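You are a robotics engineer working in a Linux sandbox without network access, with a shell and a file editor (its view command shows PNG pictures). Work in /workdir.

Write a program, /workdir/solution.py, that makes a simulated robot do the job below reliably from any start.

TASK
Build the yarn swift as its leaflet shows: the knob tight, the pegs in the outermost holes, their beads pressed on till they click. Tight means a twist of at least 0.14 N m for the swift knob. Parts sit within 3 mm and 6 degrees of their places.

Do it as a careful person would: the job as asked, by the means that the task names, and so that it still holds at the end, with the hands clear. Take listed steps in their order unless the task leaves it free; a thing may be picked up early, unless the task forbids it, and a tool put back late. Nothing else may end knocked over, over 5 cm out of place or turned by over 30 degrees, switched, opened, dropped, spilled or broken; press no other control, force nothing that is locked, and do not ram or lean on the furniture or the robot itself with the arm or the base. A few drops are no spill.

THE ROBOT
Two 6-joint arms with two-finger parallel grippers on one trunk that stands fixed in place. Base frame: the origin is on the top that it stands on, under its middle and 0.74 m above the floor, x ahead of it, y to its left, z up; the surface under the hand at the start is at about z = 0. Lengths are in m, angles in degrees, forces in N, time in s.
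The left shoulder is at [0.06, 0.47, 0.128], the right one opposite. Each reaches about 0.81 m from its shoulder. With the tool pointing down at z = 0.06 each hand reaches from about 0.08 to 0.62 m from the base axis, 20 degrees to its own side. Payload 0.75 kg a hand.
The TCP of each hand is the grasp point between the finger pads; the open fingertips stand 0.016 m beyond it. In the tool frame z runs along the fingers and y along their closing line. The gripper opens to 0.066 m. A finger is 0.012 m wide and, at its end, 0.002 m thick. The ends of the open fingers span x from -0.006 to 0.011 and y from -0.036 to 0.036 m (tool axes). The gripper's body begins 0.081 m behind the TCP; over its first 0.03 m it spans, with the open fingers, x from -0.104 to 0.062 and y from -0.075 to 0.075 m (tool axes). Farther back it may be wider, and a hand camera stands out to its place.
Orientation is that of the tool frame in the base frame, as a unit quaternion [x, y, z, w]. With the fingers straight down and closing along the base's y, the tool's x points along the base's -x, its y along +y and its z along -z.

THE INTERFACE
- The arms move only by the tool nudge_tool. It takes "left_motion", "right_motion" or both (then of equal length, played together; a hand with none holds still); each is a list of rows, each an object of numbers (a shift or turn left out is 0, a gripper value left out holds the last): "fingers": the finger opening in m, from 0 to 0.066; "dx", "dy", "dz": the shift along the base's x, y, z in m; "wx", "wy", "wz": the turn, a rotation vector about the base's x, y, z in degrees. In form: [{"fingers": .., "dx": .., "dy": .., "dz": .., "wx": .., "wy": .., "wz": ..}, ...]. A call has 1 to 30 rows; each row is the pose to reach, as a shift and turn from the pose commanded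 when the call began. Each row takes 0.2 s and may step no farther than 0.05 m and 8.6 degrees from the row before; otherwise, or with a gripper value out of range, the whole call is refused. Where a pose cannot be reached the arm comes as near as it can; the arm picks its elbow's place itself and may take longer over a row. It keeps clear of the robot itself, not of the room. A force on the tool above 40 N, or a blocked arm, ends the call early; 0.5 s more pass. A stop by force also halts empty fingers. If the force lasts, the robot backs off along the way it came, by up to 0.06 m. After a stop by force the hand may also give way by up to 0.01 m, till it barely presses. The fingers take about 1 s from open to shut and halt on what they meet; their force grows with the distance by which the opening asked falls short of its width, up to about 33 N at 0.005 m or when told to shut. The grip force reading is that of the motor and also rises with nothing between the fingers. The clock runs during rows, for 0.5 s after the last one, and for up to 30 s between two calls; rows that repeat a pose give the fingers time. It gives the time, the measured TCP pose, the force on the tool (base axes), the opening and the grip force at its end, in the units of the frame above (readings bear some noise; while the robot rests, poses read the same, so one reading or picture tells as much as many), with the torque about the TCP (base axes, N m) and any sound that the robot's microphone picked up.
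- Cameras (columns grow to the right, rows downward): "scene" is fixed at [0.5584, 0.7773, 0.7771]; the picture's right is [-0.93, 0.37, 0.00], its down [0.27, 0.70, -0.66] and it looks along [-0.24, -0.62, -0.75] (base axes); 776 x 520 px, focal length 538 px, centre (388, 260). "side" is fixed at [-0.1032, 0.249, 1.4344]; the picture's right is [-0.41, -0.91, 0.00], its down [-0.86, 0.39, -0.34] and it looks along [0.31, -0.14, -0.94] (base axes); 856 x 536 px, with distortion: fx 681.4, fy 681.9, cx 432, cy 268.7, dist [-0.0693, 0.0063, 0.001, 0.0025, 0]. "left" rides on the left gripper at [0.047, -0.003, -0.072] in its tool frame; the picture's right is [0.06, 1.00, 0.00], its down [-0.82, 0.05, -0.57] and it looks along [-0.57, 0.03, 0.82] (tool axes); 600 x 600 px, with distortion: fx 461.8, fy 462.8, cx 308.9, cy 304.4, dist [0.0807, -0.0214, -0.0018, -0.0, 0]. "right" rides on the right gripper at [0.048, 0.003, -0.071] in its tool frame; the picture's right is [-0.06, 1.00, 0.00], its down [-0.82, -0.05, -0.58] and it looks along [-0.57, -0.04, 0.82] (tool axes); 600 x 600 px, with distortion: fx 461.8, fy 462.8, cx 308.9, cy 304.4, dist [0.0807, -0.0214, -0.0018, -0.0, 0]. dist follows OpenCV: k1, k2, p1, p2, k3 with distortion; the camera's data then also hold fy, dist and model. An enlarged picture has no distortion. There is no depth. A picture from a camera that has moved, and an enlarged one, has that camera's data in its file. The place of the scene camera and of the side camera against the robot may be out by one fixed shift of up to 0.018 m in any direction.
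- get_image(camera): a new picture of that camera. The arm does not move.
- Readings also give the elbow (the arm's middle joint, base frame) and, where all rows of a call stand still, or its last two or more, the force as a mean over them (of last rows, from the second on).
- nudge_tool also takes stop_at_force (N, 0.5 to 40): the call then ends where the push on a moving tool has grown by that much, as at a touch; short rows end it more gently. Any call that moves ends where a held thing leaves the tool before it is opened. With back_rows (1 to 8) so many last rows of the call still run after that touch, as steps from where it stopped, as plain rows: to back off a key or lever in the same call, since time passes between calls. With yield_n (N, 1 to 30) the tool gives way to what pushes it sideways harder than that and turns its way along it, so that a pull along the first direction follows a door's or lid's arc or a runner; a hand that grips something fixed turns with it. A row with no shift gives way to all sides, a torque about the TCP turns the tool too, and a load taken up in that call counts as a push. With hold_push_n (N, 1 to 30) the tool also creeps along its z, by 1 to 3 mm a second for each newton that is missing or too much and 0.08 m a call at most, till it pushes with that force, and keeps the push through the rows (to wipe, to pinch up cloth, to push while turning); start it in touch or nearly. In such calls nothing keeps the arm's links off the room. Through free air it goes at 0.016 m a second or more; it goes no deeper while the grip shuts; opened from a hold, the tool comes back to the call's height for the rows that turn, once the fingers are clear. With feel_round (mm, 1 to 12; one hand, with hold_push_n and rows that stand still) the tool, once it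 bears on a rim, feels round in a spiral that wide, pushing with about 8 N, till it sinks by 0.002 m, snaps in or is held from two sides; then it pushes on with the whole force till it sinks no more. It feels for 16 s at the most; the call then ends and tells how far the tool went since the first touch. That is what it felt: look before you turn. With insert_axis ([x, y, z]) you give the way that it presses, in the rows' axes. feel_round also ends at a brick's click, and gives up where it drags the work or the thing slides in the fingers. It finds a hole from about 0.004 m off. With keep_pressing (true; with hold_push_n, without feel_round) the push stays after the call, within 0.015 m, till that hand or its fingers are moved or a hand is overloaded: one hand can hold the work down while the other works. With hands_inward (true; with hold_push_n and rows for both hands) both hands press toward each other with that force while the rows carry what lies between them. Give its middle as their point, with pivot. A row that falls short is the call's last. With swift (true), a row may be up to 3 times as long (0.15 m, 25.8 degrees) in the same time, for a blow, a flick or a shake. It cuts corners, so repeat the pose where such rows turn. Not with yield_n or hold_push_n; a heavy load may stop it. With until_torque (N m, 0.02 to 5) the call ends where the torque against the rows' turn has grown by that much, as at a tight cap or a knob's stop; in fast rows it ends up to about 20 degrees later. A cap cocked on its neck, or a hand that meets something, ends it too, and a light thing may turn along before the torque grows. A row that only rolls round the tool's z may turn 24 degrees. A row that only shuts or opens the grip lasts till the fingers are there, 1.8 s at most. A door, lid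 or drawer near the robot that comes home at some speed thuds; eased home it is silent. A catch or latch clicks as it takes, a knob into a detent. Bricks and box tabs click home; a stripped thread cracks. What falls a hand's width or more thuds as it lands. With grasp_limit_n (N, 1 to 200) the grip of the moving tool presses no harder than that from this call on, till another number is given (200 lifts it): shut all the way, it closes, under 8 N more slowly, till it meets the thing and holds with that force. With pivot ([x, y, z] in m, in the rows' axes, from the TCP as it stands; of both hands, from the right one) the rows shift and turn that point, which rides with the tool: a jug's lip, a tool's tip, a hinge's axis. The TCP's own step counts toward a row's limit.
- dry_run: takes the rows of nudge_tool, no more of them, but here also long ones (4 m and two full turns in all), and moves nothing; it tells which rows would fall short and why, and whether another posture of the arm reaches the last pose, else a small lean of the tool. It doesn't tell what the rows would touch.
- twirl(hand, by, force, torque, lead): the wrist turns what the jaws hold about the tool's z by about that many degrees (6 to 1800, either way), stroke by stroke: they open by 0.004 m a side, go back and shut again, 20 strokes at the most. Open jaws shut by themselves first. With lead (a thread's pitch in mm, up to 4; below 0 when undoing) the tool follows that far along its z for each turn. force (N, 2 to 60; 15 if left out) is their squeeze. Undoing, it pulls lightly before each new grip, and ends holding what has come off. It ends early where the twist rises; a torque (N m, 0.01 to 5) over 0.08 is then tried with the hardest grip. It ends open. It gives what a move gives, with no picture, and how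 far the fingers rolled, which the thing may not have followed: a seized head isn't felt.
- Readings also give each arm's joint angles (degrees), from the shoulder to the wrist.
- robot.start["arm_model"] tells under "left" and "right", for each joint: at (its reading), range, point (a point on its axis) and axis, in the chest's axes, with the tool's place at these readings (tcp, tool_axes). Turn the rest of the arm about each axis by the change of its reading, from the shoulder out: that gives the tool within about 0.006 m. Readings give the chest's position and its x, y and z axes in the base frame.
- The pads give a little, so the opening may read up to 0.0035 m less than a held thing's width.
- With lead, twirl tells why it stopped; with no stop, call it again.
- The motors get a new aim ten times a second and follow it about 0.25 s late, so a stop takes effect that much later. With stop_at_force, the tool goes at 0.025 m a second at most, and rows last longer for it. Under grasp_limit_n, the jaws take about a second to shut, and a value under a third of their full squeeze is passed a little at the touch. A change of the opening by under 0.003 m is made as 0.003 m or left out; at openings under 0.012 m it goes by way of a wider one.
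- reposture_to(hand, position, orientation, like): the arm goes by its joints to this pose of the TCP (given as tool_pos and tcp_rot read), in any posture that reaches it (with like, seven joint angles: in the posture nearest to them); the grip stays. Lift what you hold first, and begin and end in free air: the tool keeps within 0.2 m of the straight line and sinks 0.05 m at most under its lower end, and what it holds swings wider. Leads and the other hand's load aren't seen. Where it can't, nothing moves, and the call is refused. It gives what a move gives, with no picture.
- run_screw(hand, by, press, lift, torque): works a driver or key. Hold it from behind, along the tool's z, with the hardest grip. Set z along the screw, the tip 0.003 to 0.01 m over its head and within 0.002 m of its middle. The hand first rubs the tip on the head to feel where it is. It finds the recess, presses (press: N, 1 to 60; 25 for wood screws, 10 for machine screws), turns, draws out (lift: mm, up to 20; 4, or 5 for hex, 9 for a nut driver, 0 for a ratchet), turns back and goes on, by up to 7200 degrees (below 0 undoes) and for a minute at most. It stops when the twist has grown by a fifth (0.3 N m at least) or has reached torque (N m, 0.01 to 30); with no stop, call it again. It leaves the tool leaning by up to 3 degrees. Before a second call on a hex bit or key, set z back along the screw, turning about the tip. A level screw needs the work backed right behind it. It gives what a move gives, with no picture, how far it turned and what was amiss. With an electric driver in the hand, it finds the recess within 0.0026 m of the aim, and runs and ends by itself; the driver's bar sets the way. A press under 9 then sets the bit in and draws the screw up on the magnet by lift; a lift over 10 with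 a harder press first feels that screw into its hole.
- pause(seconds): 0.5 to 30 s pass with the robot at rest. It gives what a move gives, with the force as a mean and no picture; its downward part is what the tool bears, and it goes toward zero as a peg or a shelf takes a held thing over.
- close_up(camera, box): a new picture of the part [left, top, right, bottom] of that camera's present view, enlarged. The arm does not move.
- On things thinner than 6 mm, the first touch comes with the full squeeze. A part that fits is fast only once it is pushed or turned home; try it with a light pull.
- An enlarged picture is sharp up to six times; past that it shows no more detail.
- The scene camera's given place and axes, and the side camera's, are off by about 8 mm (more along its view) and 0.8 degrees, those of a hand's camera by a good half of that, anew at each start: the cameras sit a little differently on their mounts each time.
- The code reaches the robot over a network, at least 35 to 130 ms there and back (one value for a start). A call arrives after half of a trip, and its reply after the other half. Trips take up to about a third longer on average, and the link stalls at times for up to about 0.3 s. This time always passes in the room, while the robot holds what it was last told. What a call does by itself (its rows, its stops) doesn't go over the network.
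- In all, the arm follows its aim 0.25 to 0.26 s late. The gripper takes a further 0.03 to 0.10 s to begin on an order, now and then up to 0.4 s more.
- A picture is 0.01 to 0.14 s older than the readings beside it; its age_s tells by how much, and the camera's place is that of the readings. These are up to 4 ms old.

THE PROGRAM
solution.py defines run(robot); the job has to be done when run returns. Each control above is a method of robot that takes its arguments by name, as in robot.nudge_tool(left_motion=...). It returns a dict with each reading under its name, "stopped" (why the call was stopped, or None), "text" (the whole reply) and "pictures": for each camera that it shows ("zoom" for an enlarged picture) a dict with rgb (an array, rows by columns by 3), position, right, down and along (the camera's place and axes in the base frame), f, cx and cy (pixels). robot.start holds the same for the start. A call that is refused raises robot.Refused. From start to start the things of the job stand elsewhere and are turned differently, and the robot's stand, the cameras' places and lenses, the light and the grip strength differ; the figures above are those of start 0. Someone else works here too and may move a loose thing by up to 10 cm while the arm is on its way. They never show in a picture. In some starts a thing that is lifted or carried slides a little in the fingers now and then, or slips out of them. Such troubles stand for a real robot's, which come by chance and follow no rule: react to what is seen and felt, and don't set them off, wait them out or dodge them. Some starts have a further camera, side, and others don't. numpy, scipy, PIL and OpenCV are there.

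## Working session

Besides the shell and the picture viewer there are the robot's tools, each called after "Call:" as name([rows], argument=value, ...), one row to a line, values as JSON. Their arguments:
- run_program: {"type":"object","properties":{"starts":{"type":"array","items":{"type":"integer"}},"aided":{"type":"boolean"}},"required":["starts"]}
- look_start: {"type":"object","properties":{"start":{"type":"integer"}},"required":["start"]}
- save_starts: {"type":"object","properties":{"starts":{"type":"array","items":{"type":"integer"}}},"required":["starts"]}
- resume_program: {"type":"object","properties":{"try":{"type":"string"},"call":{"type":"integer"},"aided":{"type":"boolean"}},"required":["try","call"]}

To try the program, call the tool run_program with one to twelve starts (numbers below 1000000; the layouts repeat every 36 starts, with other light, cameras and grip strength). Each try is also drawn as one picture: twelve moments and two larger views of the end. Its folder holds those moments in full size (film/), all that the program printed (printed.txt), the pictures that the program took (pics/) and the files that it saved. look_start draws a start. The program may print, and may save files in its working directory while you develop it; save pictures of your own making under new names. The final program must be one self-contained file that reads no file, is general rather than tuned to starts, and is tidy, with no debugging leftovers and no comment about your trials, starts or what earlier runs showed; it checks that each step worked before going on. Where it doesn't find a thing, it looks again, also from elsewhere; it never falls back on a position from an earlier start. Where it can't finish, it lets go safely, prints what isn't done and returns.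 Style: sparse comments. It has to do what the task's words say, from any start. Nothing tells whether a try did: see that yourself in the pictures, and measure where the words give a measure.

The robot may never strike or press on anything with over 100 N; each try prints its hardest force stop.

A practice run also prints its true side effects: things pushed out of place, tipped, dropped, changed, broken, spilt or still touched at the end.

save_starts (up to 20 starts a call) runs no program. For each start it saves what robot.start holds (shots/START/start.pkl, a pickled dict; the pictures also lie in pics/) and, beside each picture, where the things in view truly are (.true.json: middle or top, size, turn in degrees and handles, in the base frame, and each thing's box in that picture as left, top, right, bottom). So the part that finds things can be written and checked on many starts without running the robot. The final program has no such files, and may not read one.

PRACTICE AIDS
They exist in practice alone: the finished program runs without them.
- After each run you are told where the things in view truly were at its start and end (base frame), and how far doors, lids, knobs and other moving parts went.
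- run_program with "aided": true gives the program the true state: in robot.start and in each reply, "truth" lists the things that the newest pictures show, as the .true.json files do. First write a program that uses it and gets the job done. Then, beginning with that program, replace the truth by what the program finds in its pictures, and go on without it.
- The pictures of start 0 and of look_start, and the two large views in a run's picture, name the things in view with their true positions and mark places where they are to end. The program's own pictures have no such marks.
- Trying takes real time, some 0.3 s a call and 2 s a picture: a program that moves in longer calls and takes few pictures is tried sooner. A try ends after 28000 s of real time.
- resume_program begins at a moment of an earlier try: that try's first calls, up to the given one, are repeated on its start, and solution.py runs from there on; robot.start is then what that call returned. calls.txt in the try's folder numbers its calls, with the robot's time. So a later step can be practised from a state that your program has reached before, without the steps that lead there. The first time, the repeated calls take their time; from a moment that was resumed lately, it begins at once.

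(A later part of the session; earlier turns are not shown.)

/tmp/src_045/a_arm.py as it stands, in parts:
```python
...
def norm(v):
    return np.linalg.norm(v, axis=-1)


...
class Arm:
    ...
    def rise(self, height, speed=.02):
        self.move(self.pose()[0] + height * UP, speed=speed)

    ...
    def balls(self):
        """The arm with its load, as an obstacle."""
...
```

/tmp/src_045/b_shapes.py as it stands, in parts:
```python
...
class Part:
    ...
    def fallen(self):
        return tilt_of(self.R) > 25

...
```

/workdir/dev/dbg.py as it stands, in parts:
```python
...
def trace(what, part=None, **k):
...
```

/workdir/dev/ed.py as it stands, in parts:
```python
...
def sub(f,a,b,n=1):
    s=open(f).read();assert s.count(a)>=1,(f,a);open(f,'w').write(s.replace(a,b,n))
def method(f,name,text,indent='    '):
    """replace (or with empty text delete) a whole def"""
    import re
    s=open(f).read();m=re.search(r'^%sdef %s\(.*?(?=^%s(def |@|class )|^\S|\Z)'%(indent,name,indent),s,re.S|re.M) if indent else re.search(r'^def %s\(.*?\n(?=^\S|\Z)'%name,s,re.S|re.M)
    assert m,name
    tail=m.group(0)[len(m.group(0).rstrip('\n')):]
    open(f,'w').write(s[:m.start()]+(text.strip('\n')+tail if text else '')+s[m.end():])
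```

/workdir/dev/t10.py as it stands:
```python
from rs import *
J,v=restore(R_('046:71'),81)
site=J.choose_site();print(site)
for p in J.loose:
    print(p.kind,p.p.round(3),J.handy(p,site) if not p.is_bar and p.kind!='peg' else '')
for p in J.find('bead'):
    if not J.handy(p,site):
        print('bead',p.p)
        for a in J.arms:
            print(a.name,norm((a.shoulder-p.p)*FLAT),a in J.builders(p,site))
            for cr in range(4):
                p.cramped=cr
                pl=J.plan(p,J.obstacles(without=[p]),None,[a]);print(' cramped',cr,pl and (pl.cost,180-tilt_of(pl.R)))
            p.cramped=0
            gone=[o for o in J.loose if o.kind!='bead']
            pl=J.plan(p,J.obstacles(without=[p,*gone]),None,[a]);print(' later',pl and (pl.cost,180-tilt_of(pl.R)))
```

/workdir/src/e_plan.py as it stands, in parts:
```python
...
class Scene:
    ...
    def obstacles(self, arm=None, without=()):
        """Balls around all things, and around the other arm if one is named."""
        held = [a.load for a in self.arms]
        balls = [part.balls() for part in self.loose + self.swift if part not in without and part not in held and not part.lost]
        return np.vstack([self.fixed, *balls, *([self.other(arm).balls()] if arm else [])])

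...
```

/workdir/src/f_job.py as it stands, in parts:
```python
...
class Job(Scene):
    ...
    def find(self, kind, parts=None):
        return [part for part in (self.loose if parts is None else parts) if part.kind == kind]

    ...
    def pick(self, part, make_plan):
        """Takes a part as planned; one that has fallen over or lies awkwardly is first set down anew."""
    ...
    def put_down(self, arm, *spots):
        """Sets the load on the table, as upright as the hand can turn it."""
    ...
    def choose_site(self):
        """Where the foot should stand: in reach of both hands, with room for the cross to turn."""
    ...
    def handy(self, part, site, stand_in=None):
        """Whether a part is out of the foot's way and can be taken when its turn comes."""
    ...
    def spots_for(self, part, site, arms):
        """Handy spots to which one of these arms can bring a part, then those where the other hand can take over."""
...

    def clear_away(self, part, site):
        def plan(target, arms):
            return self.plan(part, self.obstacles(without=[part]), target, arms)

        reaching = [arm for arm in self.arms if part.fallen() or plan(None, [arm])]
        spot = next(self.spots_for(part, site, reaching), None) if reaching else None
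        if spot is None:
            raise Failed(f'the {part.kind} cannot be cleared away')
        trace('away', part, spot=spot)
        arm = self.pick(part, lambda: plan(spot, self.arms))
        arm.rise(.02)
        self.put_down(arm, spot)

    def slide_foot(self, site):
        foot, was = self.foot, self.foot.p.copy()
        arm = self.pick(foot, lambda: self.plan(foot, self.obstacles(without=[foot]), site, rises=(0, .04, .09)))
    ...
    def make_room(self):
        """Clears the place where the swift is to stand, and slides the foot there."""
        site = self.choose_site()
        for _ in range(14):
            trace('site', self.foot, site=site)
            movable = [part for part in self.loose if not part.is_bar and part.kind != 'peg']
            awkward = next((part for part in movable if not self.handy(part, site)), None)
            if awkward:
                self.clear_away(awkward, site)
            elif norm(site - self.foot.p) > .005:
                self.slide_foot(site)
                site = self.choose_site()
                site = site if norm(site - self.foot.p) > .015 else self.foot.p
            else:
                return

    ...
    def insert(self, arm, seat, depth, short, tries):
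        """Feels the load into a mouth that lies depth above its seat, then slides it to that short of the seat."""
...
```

View /workdir/runs/046_start71/film.png

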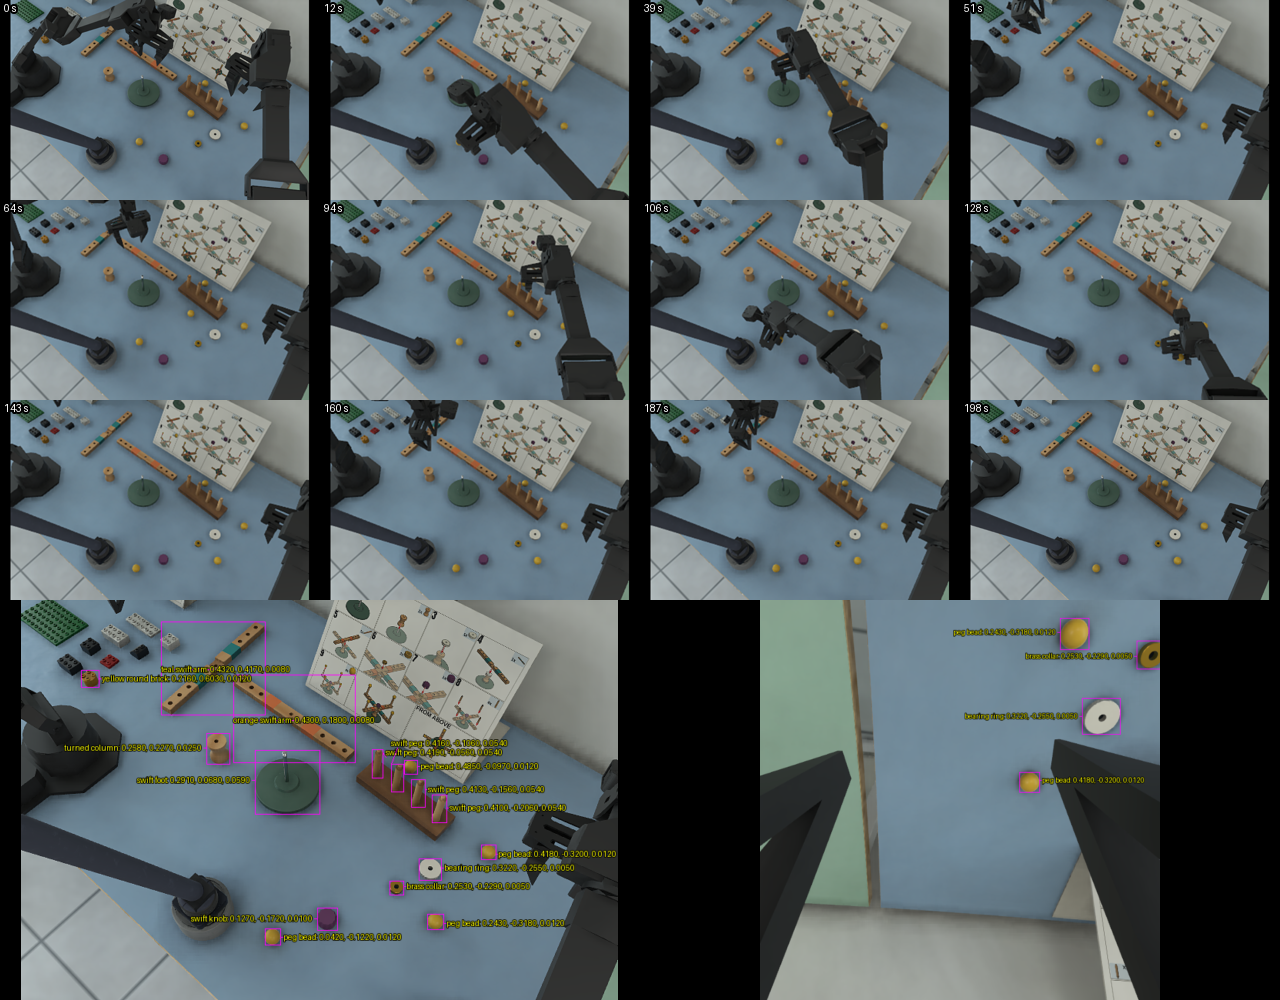

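```bash
cd /workdir; cat src/d_find.py
```

```text
class Table:
    """The table from above: where it is bare, and where the leaflets and the wall stand."""
    CELL = .005

    def __init__(self, views):
        self.cells = np.moveaxis(np.mgrid[-.1:.8:self.CELL, -.7:.7:self.CELL, 0:1][..., 0], 0, -1)
        bare, white, count = np.zeros((3, *self.cells.shape[:2]))
        for view in views:
            u = view.project(self.cells)
            seen = view.at(view.free, u) & (norm(self.cells - view.p) < 3 * view.p[2])
            bare = np.maximum(bare, seen * view.share('table', u))
            white, count = white + seen * view.share('white', u), count + seen
        bare = cv2.morphologyEx(np.uint8(bare > .6), cv2.MORPH_OPEN, np.ones((3, 3)))
        paper = cv2.blur((white / np.maximum(count, 1) > .3) * 1., (7, 7)) > .3
        paper = np.uint8(paper & (bare == 0) & (self.cells[..., 0] > .33))
        paper = cv2.morphologyEx(paper, cv2.MORPH_OPEN, np.ones((7, 15)))
        self.depth = np.cumsum(np.maximum.accumulate(paper), axis=0) * self.CELL
        _, labels, stats, _ = cv2.connectedComponentsWithStats(bare & (self.depth == 0))
        top = cv2.findNonZero(np.uint8(labels == 1 + stats[1:, 4].argmax()))
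        self.top = cv2.fillConvexPoly(np.zeros_like(bare), cv2.convexHull(top), 1) & (self.depth < .012)
        self.room = cv2.distanceTransform(self.top, cv2.DIST_L2, 5) * self.CELL
        self.bare = bare > 0

    def at(self, image, X):
        i = np.rint((X - self.cells[0, 0])[..., :2] / self.CELL).astype(int)
        i = np.clip(i, 0, np.array(image.shape) - 1)
        return image[i[..., 0], i[..., 1]]

    def balls(self, parts):
        """The leaning leaflets, and whatever else covers the table apart from these parts."""
        depth, cells = self.depth[::2, ::4], self.cells[::2, ::4]
        slope = (depth > 0) & (depth < .2)
        leaflets = np.c_[cells[slope][:, :2] + [.008, 0], depth[slope] * 1.37 - .006, np.full(slope.sum(), .01)]
        covered = (self.top > 0) & ~self.bare & (self.depth == 0)
        for part in parts:
            half = part.R[:, 0] * (part.shape.radius - .014) * part.is_bar
            reach = .028 if part.is_bar else part.shape.radius + .014
            covered &= (segment_distance(self.cells, part.p - half, part.p + half) > reach) | (part.kind == 'peg')
        covered = cv2.erode(np.uint8(covered), np.ones((3, 3)))
        cells = self.cells[::2, ::2][cv2.dilate(covered, np.ones((2, 2)))[::2, ::2] > 0]
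        return np.vstack([leaflets, np.c_[cells + .013 * UP, np.full(len(cells), .007)]])


def merit(views, part, others=(), lean=None):
    """Fits a part, on the table unless a lean is allowed; tells from 0 to 1 how well its edges and colours agree."""
    views = [view for view in views if len(view.outline(part, others)[0]) >= 8]
    if not views:
        return 0
    if lean is None:
        swing = 3 * (part.is_bar or part.fallen() and part.kind != 'bead')
        edges = fit(views, [part], [.004, .004, 0, 0, 0, swing], others, part.middle(), reaches=(6, 4, 3, 2)[not swing:])
    else:
        edges = fit(views, [part], [.005] * 3 + [lean] * 3, others, part.middle(), reaches=(12, 9, 6, 4, 3, 2))
    colours = sorted(view.match(part, np.zeros((1, 3)), others)[0] for view in views)
    return edges * max(np.mean(colours[len(colours) // 2:]), 0)


def peaks(places, scores, floor, apart):
    out = []
    for i in np.argsort(-scores):
        if scores[i] < floor:
            break
        if all(norm(places[i] - places[j]) > apart for j in out):
            out.append(i)
    return out


def round_places(views, models, table):
    """Likely places of a part that rests as one of these models does at the origin."""
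    model, cells = models[0], np.mgrid[-.1:.75:.0025, -.7:.7:.0025, 0:1].reshape(3, -1).T
    cells = cells[table.at(table.room, cells) > 0]
    inner = cells + UP * (.012 if model.kind == 'foot' else model.middle()[2] * 1.2)
    total = np.zeros((len(models), len(cells)))
    for view in views:
        coloured = cv2.dilate(view.classes[..., CLASSES.index(model.shape.colour)], np.ones((9, 9))) * view.free
        likely = np.flatnonzero((view.at(coloured, view.project(inner)) > 150) & (norm(cells - view.p) < .7))
        tiles = np.floor(cells[likely] / .08) @ [100, 1, 0]
        for tile in np.unique(tiles):
            members = likely[tiles == tile]
            middle = cells[members].mean(0)
            total[:, members] += np.maximum([view.match(m.moved(middle), cells[members] - middle) for m in models], 0) ** 2
    return [models[total[:, i].argmax()].moved(cells[i]) for i in peaks(cells, total.max(0), .2, .02)[:12]]


def bar_places(views, kind, table, fallen):
    shape, X = SHAPES[kind], table.cells + UP * Bar.height
    colours, total = 0, 1e-3
    for view in views:
        u = view.project(X)
        weight = view.at(view.free, u) * view.p[2] ** 4 / norm(X - view.p) ** 6
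        colours, total = colours + weight * [view.share(shape.band, u), view.share('wood', u)], total + weight
    band, wood = np.float32(colours / total * table.top)
    around, scores, yaws = grid(.171, table.CELL).reshape(69, 69, 3).transpose(1, 0, 2), [], np.arange(0, 180, 2)
    for yaw in yaws:
        x, y, _ = np.moveaxis(abs(around @ rot_z(yaw)), -1, 0)
        on, banded = (x < shape.radius) & (y < shape.width / 2), (x > Bar.BAND[0]) & (x < Bar.BAND[1])
        scores.append(np.prod([cv2.filter2D(image, -1, np.float32(mask / mask.sum()))
                               for image, mask in ((band, on & banded), (wood, on & ~banded))], axis=0).ravel())
    cells, scores = table.cells.reshape(-1, 3), np.array(scores)
    places = [Part(kind, cells[i], rot_z(yaws[scores[:, i].argmax()])) for i in peaks(cells, scores.max(0), .08, .05)[:3]]
    places = [roll for place in places for roll in (place.rolls() if fallen else [place])]
    for place in places:
        fit(views, [place], [.005, .005, 0, 0, 0, 3], reaches=(10, 7))
    return places


def blobs(views, colour, table, known):
    """Points in space at which the views agree on a colour that no known part accounts for."""
    cells, votes = table.cells[:, :, None] + np.arange(.005, .2, .01)[:, None] * UP, 0
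    for view in views:
        fresh = np.uint8(view.free)
        for ball in (ball for part in known if part.shape.colour in colour for ball in part.balls()):
            radius = (ball[3] + .003) * view.f[0] / norm(ball[:3] - view.p)
            cv2.circle(fresh, np.clip(view.project(ball[:3]), -5000, 5000).astype(int).tolist(), int(radius), 0, -1)
        votes = votes + view.at(fresh * (view.classes[..., CLASSES.index(colour)] / 255 - .5), view.project(cells))
    labels = ndimage.label((votes > .6) & (table.room[..., None] > 0))[0]
    weights = np.bincount(labels.ravel(), votes.ravel() * (labels.ravel() > 0))
    return [np.average(cells[labels == k], 0, votes[labels == k] ** 3) for k in np.argsort(-weights)[:4] if weights[k] > 3]


def places_aloft(views, kind, table, known):
    """Likely places of a part that leans against other things or lies on them."""
    model = Part(kind, np.zeros(3)).lay(0, 0, 0)
    if model.is_bar:
        groups = [((a + b) / 2, [turn(roll * unit(b - a)) @ align(heading(0), unit(b - a)) for roll in range(0, 360, 15)])
                  for a, b in combinations(blobs(views, model.shape.band, table, known), 2) if abs(norm(b - a) - .115) < .025]
    else:
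        tilts = range(0, {'bead': 1, 'peg': 181, 'knob': 181}.get(kind, 91), 15)
        turns = [rot_z(toward) @ rot_y(tilt) for tilt in tilts
                 for toward in np.linspace(0, 360, int(1 + 18 * heading(tilt)[1]), endpoint=False)]
        groups = [(spot, turns) for spot in blobs(views, model.shape.colour, table, known)]
    places = []
    for spot, turns in groups:
        guesses = [copy(model).shift(model.middle(), np.r_[spot - model.middle(), turn_of(R)]) for R in turns]
        places += likeliest(views[-3:], guesses, grid(.012, .004, np.eye(3)), 6 + 6 * model.is_bar, known)
    for place in places:
        place.hold = BAR_ON_EDGE if place.is_bar and abs(place.R[2, 1]) > abs(place.R[2, 2]) else place.hold
        place.score = merit(views, place, known, 6 * (kind != 'bead')) - .08
    level = [copy(place).face(UP) for place in sorted(places, key=lambda place: -place.score)[:2] if not place.is_bar]
    for place in level:
        place.score = merit(views, place, known, 0) - .03
    return places + level


def detect(views, wanted, table, known=(), fallen=False):
    """Finds the wanted number of each kind of part on the table, apart from the known ones."""
    places = []
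    for kind in sorted(set(wanted) | ({'bead', 'collar'} if {'bead', 'collar'} & set(wanted) else set())):
        model = Part(kind, .009 * UP * (kind == 'peg'))
        places += bar_places(views, kind, table, fallen) if model.is_bar else round_places(views, [model], table)
        if fallen and kind in wanted and kind not in ('foot', 'bead') and not model.is_bar:
            places += round_places(views, [copy(model).lay(0, toward, 90) for toward in range(0, 180, 10)], table)
    for place in places:
        place.score = merit(views, place, known)
        if fallen and place.kind == 'peg':
            # The table's edge looks like a lying peg, and a standing one hardly shows against its holder.
            place.score += -.3 * (table.at(table.room, place.middle()) < .012) if place.fallen() else .1
    taken = []
    for place in sorted(places, key=lambda place: -place.score):
        if place.score > .18 and all(norm((place.middle() - other.middle())[:2]) > .015 or other.p[2] > .03
                                     for other in [*known, *taken]):
            taken.append(place)
    return [place for kind, count in wanted.items() for place in [t for t in taken if t.kind == kind][:count]]


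def find_bore(views, part, others):
    """The direction of the dark bore of the knob or of a bead; None if the views do not show a bead's."""
    is_bead = part.kind == 'bead'
    ways = unit(np.random.default_rng(0).normal(size=(4000, 3))) if is_bead else np.array([-part.R[:, 2], part.R[:, 2]])
    across = unit(np.cross(ways, [.3, .9, .1]))
    around = np.array([np.cos(a) * across + np.sin(a) * np.cross(ways, across) for a in np.arange(12) * np.pi / 6])
    scores = np.zeros(len(ways))
    for view in views:
        seen = copy(part)
        if fit([view], [seen], [.004, .004, .004, 0, 0, 0], others, reaches=(6, 4, 3, 2)) < .5 * part.shape.plain:
            continue
        centres = seen.middle() + ways * part.shape.height / 2
        light = np.log(cv2.GaussianBlur(view.rgb.max(2), (0, 0), 1) + 10.)
        inner, outer = (view.at(light, view.project(X)) for X in (centres + .0028 * around, centres + .006 * around))
        facing = (unit(view.p - centres) * ways).sum(1)
        darkness = np.percentile(outer, 25, axis=0) - np.percentile(inner, 75, axis=0)
        scores += (np.maximum(darkness, 0) - .15) * (facing > .35) * view.sees(centres)
    trace('bore', part, score=scores.max(), way=ways[scores.argmax()] / 1000)
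    if not is_bead:
        return ways[scores.argmax()]
    weights = np.maximum(scores - .7 * scores.max(), 0) * (ways @ ways[scores.argmax()] > .9)
    return unit(weights @ ways) if scores.max() > .2 else None


def end_for_end(part):
    return copy(part).face(-part.R[:, 2])


def relocate(views, parts, reach, others=(), step=.0015):
    """Shifts parts that stand on the table to where their colours fit best."""
    shifts = grid(reach, step)
    scores = sum(view.match(part, shifts, [*parts, *others]) for view in views for part in parts)
    best = shifts[np.argmax(scores - .1 * norm(shifts) / reach)]
    for part in parts:
        part.p = part.p + best


def likeliest(views, guesses, shifts, count, others=()):
    """The few guesses whose colours fit best, each moved by its best shift."""
    scores = np.array([sum(view.match(guess, shifts, others) for view in views) - 2 * norm(shifts) for guess in guesses])
    return [guesses[i].moved(shifts[scores[i].argmax()]) for i in np.argsort(-scores.max(1))[:count]]


def fit_load(view, part):
    """Fits the part that the camera's own hand holds, however it has slid; returns the share of its outline met."""
    view, (p, R), shape = view.between_fingers(), view.arm.pose(), part.shape
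    pads, long = p + R[:, 2] * part.hold.bite, part.is_bar or shape.height > .04
    usual = len(view.outline(part)[0]) + 1

    def held(guess):
        middle = guess.world(UP * np.clip(guess.local(pads)[2], 0, shape.height))
        ahead, across, along = (middle - pads) @ R
        return abs(across) < .005 and abs(ahead - .002) < shape.radius + .002 and -.012 < along < .008

    def refine(guess, lean, reaches):
        guess, lean = copy(guess), lean * (part.kind != 'bead')
        fit([view], [guess], [.003, .001 + lean / 3000, .003, lean, lean, part.is_bar], (), pads, R, reaches)
        met = fit([view], [guess], [.002, .001, .002, long, 2 * long, part.is_bar], (), pads, R, (4, 3, 2, 2))
        shown = min(len(view.outline(guess)[0]) / usual, 1)
        return met * shown * held(guess) - .08 * (lean > 0 and not long), guess

    slid, = likeliest([view], [part], grid(.008, .001, R.T[::2]), 1)
    fits = [refine(part, 0, ()), refine(slid, 0, (12, 8, 5)), refine(slid, 3, (14, 9, 6, 4))]
    fits += [refine(guess, 3, (25, 18, 12, 8, 5)) for guess in (part, slid) if long]
    if max(met for met, _ in fits) < shape.plain + .1 * long:
        guesses = [part.moved(depth * R[:, 2]).shift(pads, np.r_[0, 0, 0, angles])
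                   for angles in grid(30 * (part.kind != 'bead'), 7.5, R.T[:2]) for depth in np.arange(-.01, shape.height, .01)]
        guesses = likeliest([view], [part, *filter(held, guesses)], grid(.007, .003, R.T), 16)
        fits += [(met - .05, guess) for met, guess in (refine(guess, 6, (25, 18, 12, 8, 5)) for guess in guesses)]
    met, best = max(fits, key=lambda entry: entry[0])
    part.p, part.R = best.p, best.R
    return met
```

```bash
cd /workdir/dev; cat >> t10.py <<'E'
p=[p for p in J.find('bead') if p.p[0]>.47][0]
F=J.fixed;F=F[norm(F[:,:2]-p.p[:2])<.2]
im=np.full((800,800,3),255,np.uint8)
def px(X):return (int(400-(X[1]-p.p[1])*2000),int(400-(X[0]-p.p[0])*2000))
for b in F[np.argsort(F[:,2])]:
    c=cv2.applyColorMap(np.uint8([[min(255,(b[2]+b[3])*1000)]]),cv2.COLORMAP_JET)[0,0].tolist()
    cv2.circle(im,px(b),int(b[3]*2000),c,-1)
for q in J.loose+J.swift:
    for b in q.balls():cv2.circle(im,px(b),int(b[3]*2000),(0,0,0),1)
cv2.imwrite('/workdir/view/m.png',im)
print(len(J.fixed),np.unique((F[:,2]+F[:,3]).round(3)))
E
python3 t10.py | tail -3; ls ../runs/046_start71/pics | head -70 | tr '\n' ' '
```

```text
 cramped 3 None
 later None
1678 [0.011 0.02  0.025 0.038 0.052 0.066 0.079 0.093 0.107 0.12  0.134 0.148 0.162 0.175 0.189 0.203]
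000_left.json 000_left.png 000_right.json 000_right.png 000_scene.json 000_scene.png 000_side.json 000_side.png 006_right.json 006_right.png 008_right.json 008_right.png 011_right.json 011_right.png 013_right.json 013_right.png 015_right.json 015_right.png 018_right.json 018_right.png 020_right.json 020_right.png 023_right.json 023_right.png 025_right.json 025_right.png 028_right.json 028_right.png 032_left.json 032_left.png 034_left.json 034_left.png 036_left.json 036_left.png 039_left.json 039_left.png 041_left.json 041_left.png 044_left.json 044_left.png 046_left.json 046_left.png 049_left.json 049_left.png 051_left.json 051_left.png 054_left.json 054_left.png 058_right.json 058_right.png 060_right.json 060_right.png 063_right.json 063_right.png 065_right.json 065_right.png 068_right.json 068_right.png 072_right.json 072_right.png 076_right.json 076_right.png 082_right.json 082_right.png 085_right.json 085_right.png 089_right.json 089_right.png 093_right.json 093_right.png 
```

View /workdir/view/m.png

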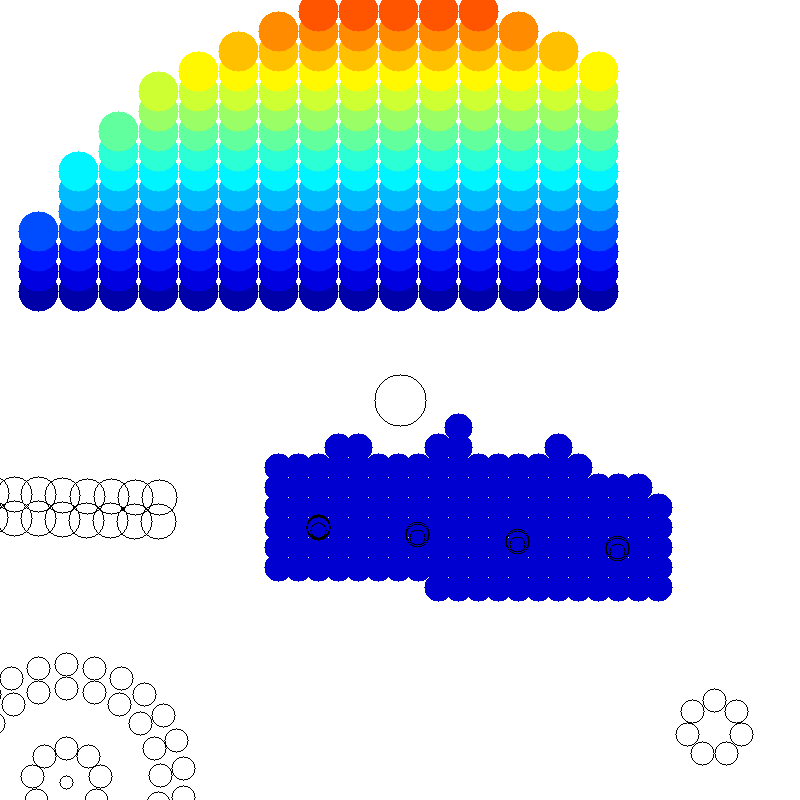

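```bash
cd /workdir; cat dev/ed.py; cat > /tmp/e1.py <<'E'
import sys;sys.path.insert(0,'dev')
from ed import *
method(F,'clear_away','''
    def clear_away(self, part, site):
        """Moves a part to a handy spot; tells whether there was a way to."""
        def plan(target, arms):
            return self.plan(part, self.obstacles(without=[part]), target, arms)

        reaching = [arm for arm in self.arms if part.fallen() or plan(None, [arm])]
        spot = next(self.spots_for(part, site, reaching), None) if reaching else None
        trace('away', part, spot=spot)
        if spot is not None:
            arm = self.pick(part, lambda: plan(spot, self.arms))
            arm.rise(.02)
            self.put_down(arm, spot)
        return spot is not None
''')
sub(F,'''        site = self.choose_site()
        for _ in range(14):
            trace('site', self.foot, site=site)
            movable = [part for part in self.loose if not part.is_bar and part.kind != 'peg']
            awkward = next((part for part in movable if not self.handy(part, site)), None)
            if awkward:
                self.clear_away(awkward, site)
''','''        site = self.choose_site()
        movable = [part for part in self.loose if not part.is_bar and part.kind != 'peg']
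        for _ in range(14):
            trace('site', self.foot, site=site)
            awkward = next((part for part in movable if not self.handy(part, site)), None)
            if awkward:
                if not self.clear_away(awkward, site):
                    movable.remove(awkward)
''')
E
python3 /tmp/e1.py; grep -n "DROP\|FAILED\|drop" runs/046_start69/trace.txt | cut -c1-150; awk '$1>=440 && $1<=700' runs/046_start69/trace.txt | cut -c1-190 | head -90
```

```text
A,B,C,D,E,F=['/workdir/src/'+n for n in ('a_arm.py','b_shapes.py','c_view.py','d_find.py','e_plan.py','f_job.py')]
def sub(f,a,b,n=1):
    s=open(f).read();assert s.count(a)>=1,(f,a);open(f,'w').write(s.replace(a,b,n))
def method(f,name,text,indent='    '):
    """replace (or with empty text delete) a whole def"""
    import re
    s=open(f).read();m=re.search(r'^%sdef %s\(.*?(?=^%s(def |@|class )|^\S|\Z)'%(indent,name,indent),s,re.S|re.M) if indent else re.search(r'^def %s\(.*?\n(?=^\S|\Z)'%name,s,re.S|re.M)
    assert m,name
    tail=m.group(0)[len(m.group(0).rstrip('\n')):]
    open(f,'w').write(s[:m.start()]+(text.strip('\n')+tail if text else '')+s[m.end():])
1:drops [np.str_('peg'), np.str_('bead')]
163:363 DROP peg at [295.1,-217.0,181.8]
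164:364 ['_dropping', 'drive', 'travel', 'bring_over'] thud 
165:366 569s FAILED dropped peg tb=
253:609 966s FAILED the peg would not go on tb=
277:681 1058s FAILED the peg would not go on tb=
301:753 1150s FAILED the peg would not go on tb=
325:825 1241s FAILED the peg would not go on tb=
349:897 1331s FAILED the peg would not go on tb=
373:969 1423s FAILED the peg would not go on tb=
397:1041 1514s FAILED the peg would not go on tb=
441 725s load peg [399.3,-230.5,9.2] err[-9.7,-5.3,-0.3] tilt0/0.3 r g12.2 F[0.9,0.0,0.3] off[2.4,-0.3,43.7] met=0.79 moved=[-0.1,0.4,-0.2]
444 730s load peg [252.6,-435.6,257.7] err[-12.4,-3.6,1.2] tilt0/0.1 r g12.2 F[6.0,1.8,5.3] off[2.5,0.0,43.5] met=0.81 moved=[-0.1,-0.6,0.1]
446 734s track foot [269.7,-3.0,0.0] err[-6.3,-3.0,0.0] tilt0/0.0 yaw-179.5 tilt1.3 (1,0) met=0.88 drift=[-0.1,0.5,-0.0]
448 737s track foot [270.1,-2.4,0.0] err[-5.9,-2.4,0.0] tilt0/0.0 yaw179.9 tilt0.9 (1,0) met=0.92 drift=[-0.8,0.5,0.0]
457 750s lifted l g27.5 F[0.7,-2.8,-0.2] short=[0.0,0.0,1.1] tipped=0.20
458 750s track foot [269.5,-2.8,0.0] err[-6.5,-2.8,0.0] tilt0/0.0 yaw90.3 tilt1.6 (-89,2) met=0.85 drift=[0.6,0.3,0.0]
460 754s load peg [270.4,-151.9,120.8] err[-8.7,-2.9,0.2] tilt2/1.8 r g12.2 F[1.8,1.1,3.5] off[2.4,-0.6,43.5] met=0.80 moved=[0.3,-0.1,0.2]
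460 754s track foot [268.8,-2.1,0.0] err[-7.2,-2.1,0.0] tilt0/0.0 yaw90.3 tilt2.1 (-89,2) met=0.96 drift=[0.7,-0.6,-0.0]
462 757s aim peg [270.4,-151.9,120.8] r g12.2 F[-1.5,-1.7,-1.4] miss=[0.2,0.3,5.5] X=[270.3,-152.9,91.2]
463 759s in peg [270.4,-151.9,120.8] r g12.2 F[-1.2,-1.1,1.6] miss=[0.0,-0.4,-3.1] x=[-7.7,-6.4]
464 760s lower peg [270.4,-151.9,120.8] r g12.2 F[3.9,3.8,7.6] miss=[0.5,-0.3,0.3]
465 760s load peg [270.7,-152.3,80.7] err[-9.2,-3.0,0.1] tilt2/2.2 r g12.2 F[3.9,3.8,7.6] off[2.7,-0.7,43.7] met=0.81 moved=[-0.2,0.3,-0.2]
465 760s track foot [268.9,-1.8,0.0] err[-7.1,-1.8,0.0] tilt0/0.0 yaw90.5 tilt2.7 (-89,2) met=0.98 drift=[0.7,-1.0,0.0]
465 760s down peg [270.7,-152.3,80.7] miss=[0.2,0.1,1.7]
469 764s track foot [268.8,-2.0,0.0] err[-7.2,-2.0,0.0] tilt0/0.0 yaw90.3 tilt2.2 (-89,2) met=0.83 drift=[0.7,-0.8,0.0]
469 764s seated peg [270.5,-152.5,81.2] err[-9.4,-3.2,0.6] tilt2/2.3 met=0.81 d=[0.1,0.1,1.0]
476 777s confirm peg [398.9,-280.4,9.0] err[-10.1,-5.4,-0.5] tilt0/0.0 score=0.65 both=[-0.1,-0.1]
481 784s over peg [398.9,-280.4,9.0] r g36.2 F[-2.6,-1.2,-0.4] cost0.4 pitch0 miss=[0.1,0.2,-1.1]
483 785s load peg [398.9,-280.9,9.1] err[-9.9,-5.0,-0.4] tilt0/0.2 r g12.5 F[-0.9,-0.3,0.1] off[2.4,0.1,42.8] met=0.75 moved=[0.1,-0.6,-0.1]
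486 790s load peg [254.5,-436.6,258.2] err[-11.9,-2.8,0.7] tilt1/0.7 r g12.5 F[5.4,1.8,4.8] off[2.6,-0.4,42.7] met=0.85 moved=[-0.1,-0.3,-0.3]
488 793s track foot [269.3,-2.3,0.0] err[-6.7,-2.3,0.0] tilt0/0.0 yaw90.6 tilt0.2 (-89,0) met=0.87 drift=[0.4,0.4,0.0]
490 797s track foot [269.8,-2.5,0.0] err[-6.2,-2.5,0.0] tilt0/0.0 yaw90.4 tilt1.1 (-89,0) met=0.89 drift=[-0.0,0.3,0.0]
499 810s lifted l g27.5 F[1.4,-1.4,0.1] short=[0.0,0.0,0.7] tipped=0.36
500 810s track foot [269.5,-2.6,0.0] err[-6.5,-2.6,0.0] tilt0/0.0 yaw0.3 tilt2.2 (-178,0) met=0.69 drift=[0.2,0.4,0.0]
502 814s load peg [269.6,-150.9,118.6] err[-9.3,-3.2,0.1] tilt2/2.2 r g12.5 F[-0.2,0.8,3.9] off[2.4,-0.6,42.4] met=0.79 moved=[0.6,0.5,-0.0]
502 814s track foot [268.6,-2.0,0.0] err[-7.4,-2.0,0.0] tilt0/0.0 yaw0.2 tilt2.0 (-178,0) met=0.94 drift=[0.5,-0.9,-0.0]
506 819s aim peg [269.6,-150.9,118.6] r g12.5 F[-1.0,-0.9,-0.3] miss=[-0.0,0.4,4.7] X=[269.9,-153.3,91.8]
507 820s in peg [269.6,-150.9,118.6] r g12.5 F[-2.9,-4.8,-0.3] miss=[-0.5,-0.7,-4.2] x=[-7.7,-6.4]
508 822s lower peg [269.6,-150.9,118.6] r g12.5 F[4.8,4.8,6.4] miss=[0.4,-0.1,0.8]
509 822s load peg [270.8,-153.0,81.4] err[-8.6,-2.4,-0.2] tilt2/1.9 r g12.5 F[4.8,4.8,6.4] off[3.0,-0.2,42.4] met=0.83 moved=[-0.4,-0.2,0.2]
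509 822s track foot [269.3,-2.0,0.0] err[-6.7,-2.0,0.0] tilt0/0.0 yaw0.2 tilt2.5 (-178,1) met=1.00 drift=[0.3,-0.8,0.0]
509 822s down peg [270.8,-153.0,81.4] miss=[-0.1,-0.2,1.6]
513 825s track foot [268.8,-1.9,0.0] err[-7.2,-1.9,0.0] tilt0/0.0 yaw0.5 tilt2.1 (-178,0) met=0.75 drift=[-0.2,-0.8,0.0]
513 825s seated peg [270.3,-153.2,81.9] err[-8.8,-2.8,0.3] tilt2/2.1 met=0.87 d=[-0.0,-0.4,1.1]
520 840s confirm peg [360.9,-287.4,8.0] err[-11.3,-1.7,0.0] tilt91/90.0 score=0.58 both=[0.6,-0.0]
526 848s over peg [360.9,-287.4,8.0] r g35.5 F[2.1,1.6,-3.7] cost20.3 pitch20 miss=[1.0,0.4,1.5]
528 849s load peg [361.7,-288.0,7.1] err[-11.5,-2.4,0.1] tilt91/88.7 r g12.5 F[-1.3,0.0,0.1] off[-28.7,-0.4,24.1] met=0.62 moved=[-1.0,0.2,0.2]
532 859s load peg [288.9,-356.4,36.8] err[-11.6,-4.9,0.4] tilt90/89.3 r g12.5 F[-0.1,1.0,4.8] off[-29.3,-0.2,25.3] met=0.54 moved=[0.1,0.7,0.9]
534 862s put peg [290.6,-357.0,7.6] r g12.5 F[-3.6,-1.7,4.7] tilt=90 cost=1.64 miss=[0.7,-0.4,-0.1] pitch=21.68
537 865s confirm peg [290.5,-358.7,8.0] err[-11.4,-7.1,1.0] tilt91/90.0 score=0.65 both=[0.6,-0.0]
539 868s confirm peg [290.1,-361.8,8.0] err[-11.8,-10.2,1.0] tilt91/90.0 score=0.40 both=[0.4,-0.0]
545 874s over peg [290.1,-361.8,8.0] r g36.5 F[-0.7,-1.2,-5.6] cost6.3 pitch40 miss=[1.5,-0.9,2.4]
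547 875s load peg [293.8,-366.6,-2.8] err[-13.3,-12.8,-1.2] tilt91/77.5 r g12.5 F[3.5,-1.6,-1.0] off[-20.8,4.7,36.6] met=0.45 moved=[2.8,-4.3,-0.8]
550 883s load peg [269.2,-435.5,258.1] err[-18.3,-4.1,5.7] tilt132/38.8 r g12.2 F[0.3,-2.4,-4.8] off[-11.0,-0.0,42.4] met=0.46 moved=[-1.2,-0.7,-0.1]
552 887s track foot [269.3,-2.5,0.0] err[-6.7,-2.5,0.0] tilt0/0.0 yaw0.3 tilt0.9 (-178,0) met=0.85 drift=[0.3,0.5,0.0]
554 891s track foot [269.7,-2.6,0.0] err[-6.3,-2.6,0.0] tilt0/0.0 yaw1.0 tilt0.3 (-178,0) met=0.89 drift=[0.1,0.2,0.0]
563 904s lifted l g27.2 F[2.5,-6.5,2.0] short=[0.0,0.0,0.7] tipped=0.11
564 904s track foot [269.3,-2.8,0.0] err[-6.7,-2.8,0.0] tilt0/0.0 yaw-89.8 tilt2.0 (91,2) met=0.85 drift=[0.7,0.1,0.0]
566 908s load peg [273.8,-151.7,119.3] err[-11.3,-2.4,8.7] tilt169/2.7 r g12.2 F[-7.3,-8.0,-1.8] off[-13.2,-0.8,41.5] met=0.46 moved=[-0.5,0.2,-0.3]
566 908s track foot [268.2,-0.9,0.0] err[-7.8,-0.9,0.0] tilt0/0.0 yaw-89.9 tilt2.6 (91,2) met=0.79 drift=[0.2,-0.1,-0.0]
572 916s aim peg [273.8,-151.7,119.3] r g12.2 F[-1.3,-1.2,0.8] miss=[-0.1,0.7,7.9] X=[268.6,-151.2,90.0]
575 921s out peg [273.8,-151.7,119.3] r g12.2 F[-5.5,-5.8,15.2] miss=[-0.3,0.9,2.8] x=[-7.7,0.4]
577 922s load peg [270.2,-152.3,112.6] err[-11.5,-2.8,8.0] tilt171/2.0 r g12.2 F[0.2,-0.8,-4.5] off[-14.0,-0.2,41.1] met=0.45 moved=[0.0,-0.4,0.2]
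577 922s track foot [267.9,-0.9,0.0] err[-8.1,-0.9,0.0] tilt0/0.0 yaw-90.3 tilt3.2 (91,3) met=0.85 drift=[0.1,-0.4,-0.0]
583 930s aim peg [270.2,-152.3,112.6] r g12.2 F[-1.2,-0.5,1.3] miss=[-0.0,0.6,8.9] X=[267.3,-151.5,88.3]
586 935s out peg [270.2,-152.3,112.6] r g12.2 F[-1.1,-2.8,15.7] miss=[-0.3,1.0,3.9] x=[-7.8,0.3]
588 937s load peg [270.4,-151.8,113.7] err[-11.7,-2.9,8.1] tilt170/3.1 r g12.2 F[3.4,1.5,-3.5] off[-13.9,-0.8,41.3] met=0.45 moved=[-0.4,0.1,0.1]
588 937s track foot [267.5,-0.3,0.0] err[-8.5,-0.3,0.0] tilt0/0.0 yaw-90.5 tilt3.2 (90,3) met=0.87 drift=[-0.0,-0.5,-0.0]
594 945s aim peg [270.4,-151.8,113.7] r g12.2 F[4.3,3.5,4.5] miss=[-0.3,0.2,8.1] X=[266.2,-151.0,88.4]
597 950s out peg [270.4,-151.8,113.7] r g12.2 F[-0.5,-1.6,16.2] miss=[-0.7,0.6,3.0] x=[-7.7,0.3]
599 952s load peg [267.6,-153.1,112.6] err[-12.3,-3.0,8.1] tilt171/2.6 r g12.2 F[1.8,-0.8,-4.2] off[-14.9,-0.5,40.8] met=0.46 moved=[0.4,0.1,-0.1]
599 952s track foot [267.4,-0.4,0.0] err[-8.6,-0.4,0.0] tilt0/0.0 yaw-90.3 tilt3.2 (91,3) met=0.93 drift=[0.0,-0.4,-0.0]
605 960s aim peg [267.6,-153.1,112.6] r g12.2 F[-0.6,-1.3,1.8] miss=[0.8,0.0,8.8] X=[266.5,-151.0,88.4]
608 965s out peg [267.6,-153.1,112.6] r g12.2 F[-2.2,-3.6,16.7] miss=[0.5,0.7,4.1] x=[-7.8,0.3]
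609 966s FAILED the peg would not go on tb=
619 978s track foot [269.0,-2.3,0.0] err[-7.0,-2.3,0.0] tilt0/0.0 yaw-90.2 tilt0.2 (90,0) met=0.97 drift=[-0.1,0.5,0.0]
620 978s load peg [270.5,-434.3,258.0] err[-17.9,-4.2,5.7] tilt132/38.8 r g12.2 F[-3.2,-0.8,-3.9] off[-14.2,-0.6,41.0] met=0.46 moved=[0.0,-0.0,0.2]
622 981s load peg [271.2,-434.4,257.8] err[-17.9,-4.1,5.7] tilt132/38.2 r g12.2 F[-4.5,-0.4,-7.0] off[-13.9,-0.5,41.5] met=0.50 moved=[-0.1,-0.3,-0.4]
624 983s track foot [269.2,-2.4,0.0] err[-6.8,-2.4,0.0] tilt0/0.0 yaw-90.2 tilt0.3 (90,0) met=0.93 drift=[-0.0,0.5,0.0]
626 986s track foot [269.4,-1.6,0.0] err[-6.6,-1.6,0.0] tilt0/0.0 yaw-90.3 tilt0.4 (90,0) met=0.94 drift=[-0.1,0.2,-0.0]
635 996s lifted l g27.2 F[1.8,-4.2,1.1] short=[0.0,0.0,1.8] tipped=-0.07
636 996s track foot [269.2,-2.7,0.0] err[-6.8,-2.7,0.0] tilt0/0.0 yaw-90.1 tilt1.2 (91,1) met=0.88 drift=[0.2,0.4,0.0]
638 999s load peg [270.4,-152.0,121.4] err[-11.9,-1.7,8.9] tilt169/1.9 r g12.2 F[-7.7,-6.9,-2.3] off[-13.7,-1.0,41.2] met=0.41 moved=[-0.1,0.6,-0.2]
638 999s track foot [268.0,0.2,0.0] err[-8.0,0.2,0.0] tilt0/0.0 yaw-90.4 tilt2.2 (91,1) met=0.80 drift=[0.5,-0.4,0.0]
644 1007s aim peg [270.4,-152.0,121.4] r g12.2 F[-1.4,-2.4,1.0] miss=[0.3,0.7,7.5] X=[267.4,-150.4,92.3]
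647 1012s out peg [270.4,-152.0,121.4] r g12.2 F[-3.8,-2.2,13.0] miss=[0.1,1.7,2.2] x=[-7.4,2.4]
649 1014s load peg [269.7,-152.1,116.6] err[-11.7,-1.9,8.1] tilt170/2.0 r g12.2 F[0.4,0.5,-5.5] off[-14.2,-0.2,40.7] met=0.44 moved=[-0.8,-0.3,-0.1]
649 1014s track foot [268.3,0.1,0.0] err[-7.7,0.1,0.0] tilt0/0.0 yaw-90.6 tilt3.2 (90,3) met=0.81 drift=[0.2,-0.6,-0.0]
655 1022s aim peg [269.7,-152.1,116.6] r g12.2 F[1.0,-0.5,2.5] miss=[-0.2,0.7,8.7] X=[266.8,-150.7,89.1]
658 1027s out peg [269.7,-152.1,116.6] r g12.2 F[-3.7,-3.9,16.0] miss=[-0.5,2.0,3.6] x=[-7.4,2.3]
660 1029s load peg [267.6,-152.1,112.1] err[-11.4,-1.9,8.6] tilt171/2.7 r g12.2 F[5.6,3.2,-3.3] off[-15.4,-0.5,40.3] met=0.44 moved=[0.1,-0.2,0.1]
660 1029s track foot [268.2,0.2,0.0] err[-7.8,0.2,0.0] tilt0/0.0 yaw-90.3 tilt3.2 (91,3) met=0.84 drift=[0.4,-0.9,0.0]
666 1037s aim peg [267.6,-152.1,112.1] r g12.2 F[-1.1,-0.6,1.4] miss=[-0.0,1.0,8.5] X=[267.6,-150.9,89.2]
669 1042s out peg [267.6,-152.1,112.1] r g12.2 F[2.4,-0.2,15.4] miss=[-0.9,1.9,3.7] x=[-7.4,2.3]
671 1044s load peg [268.3,-151.4,113.1] err[-11.6,-2.5,8.6] tilt171/2.9 r g12.2 F[9.4,7.0,-0.6] off[-15.4,-0.7,40.3] met=0.43 moved=[0.1,-0.1,0.4]
671 1044s track foot [268.0,0.1,0.0] err[-8.0,0.1,0.0] tilt0/0.0 yaw-90.2 tilt3.2 (91,3) met=0.86 drift=[0.5,-0.6,0.0]
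677 1052s aim peg [268.3,-151.4,113.1] r g12.2 F[-3.1,-2.0,0.5] miss=[-0.3,0.9,8.7] X=[267.9,-150.7,89.0]
680 1056s out peg [268.3,-151.4,113.1] r g12.2 F[-2.5,-3.0,14.0] miss=[-0.6,2.1,3.5] x=[-7.3,2.3]
681 1058s FAILED the peg would not go on tb=
691 1070s track foot [269.2,-2.0,0.0] err[-6.8,-2.0,0.0] tilt0/0.0 yaw-89.7 tilt0.4 (91,0) met=0.96 drift=[0.3,0.6,0.0]
```

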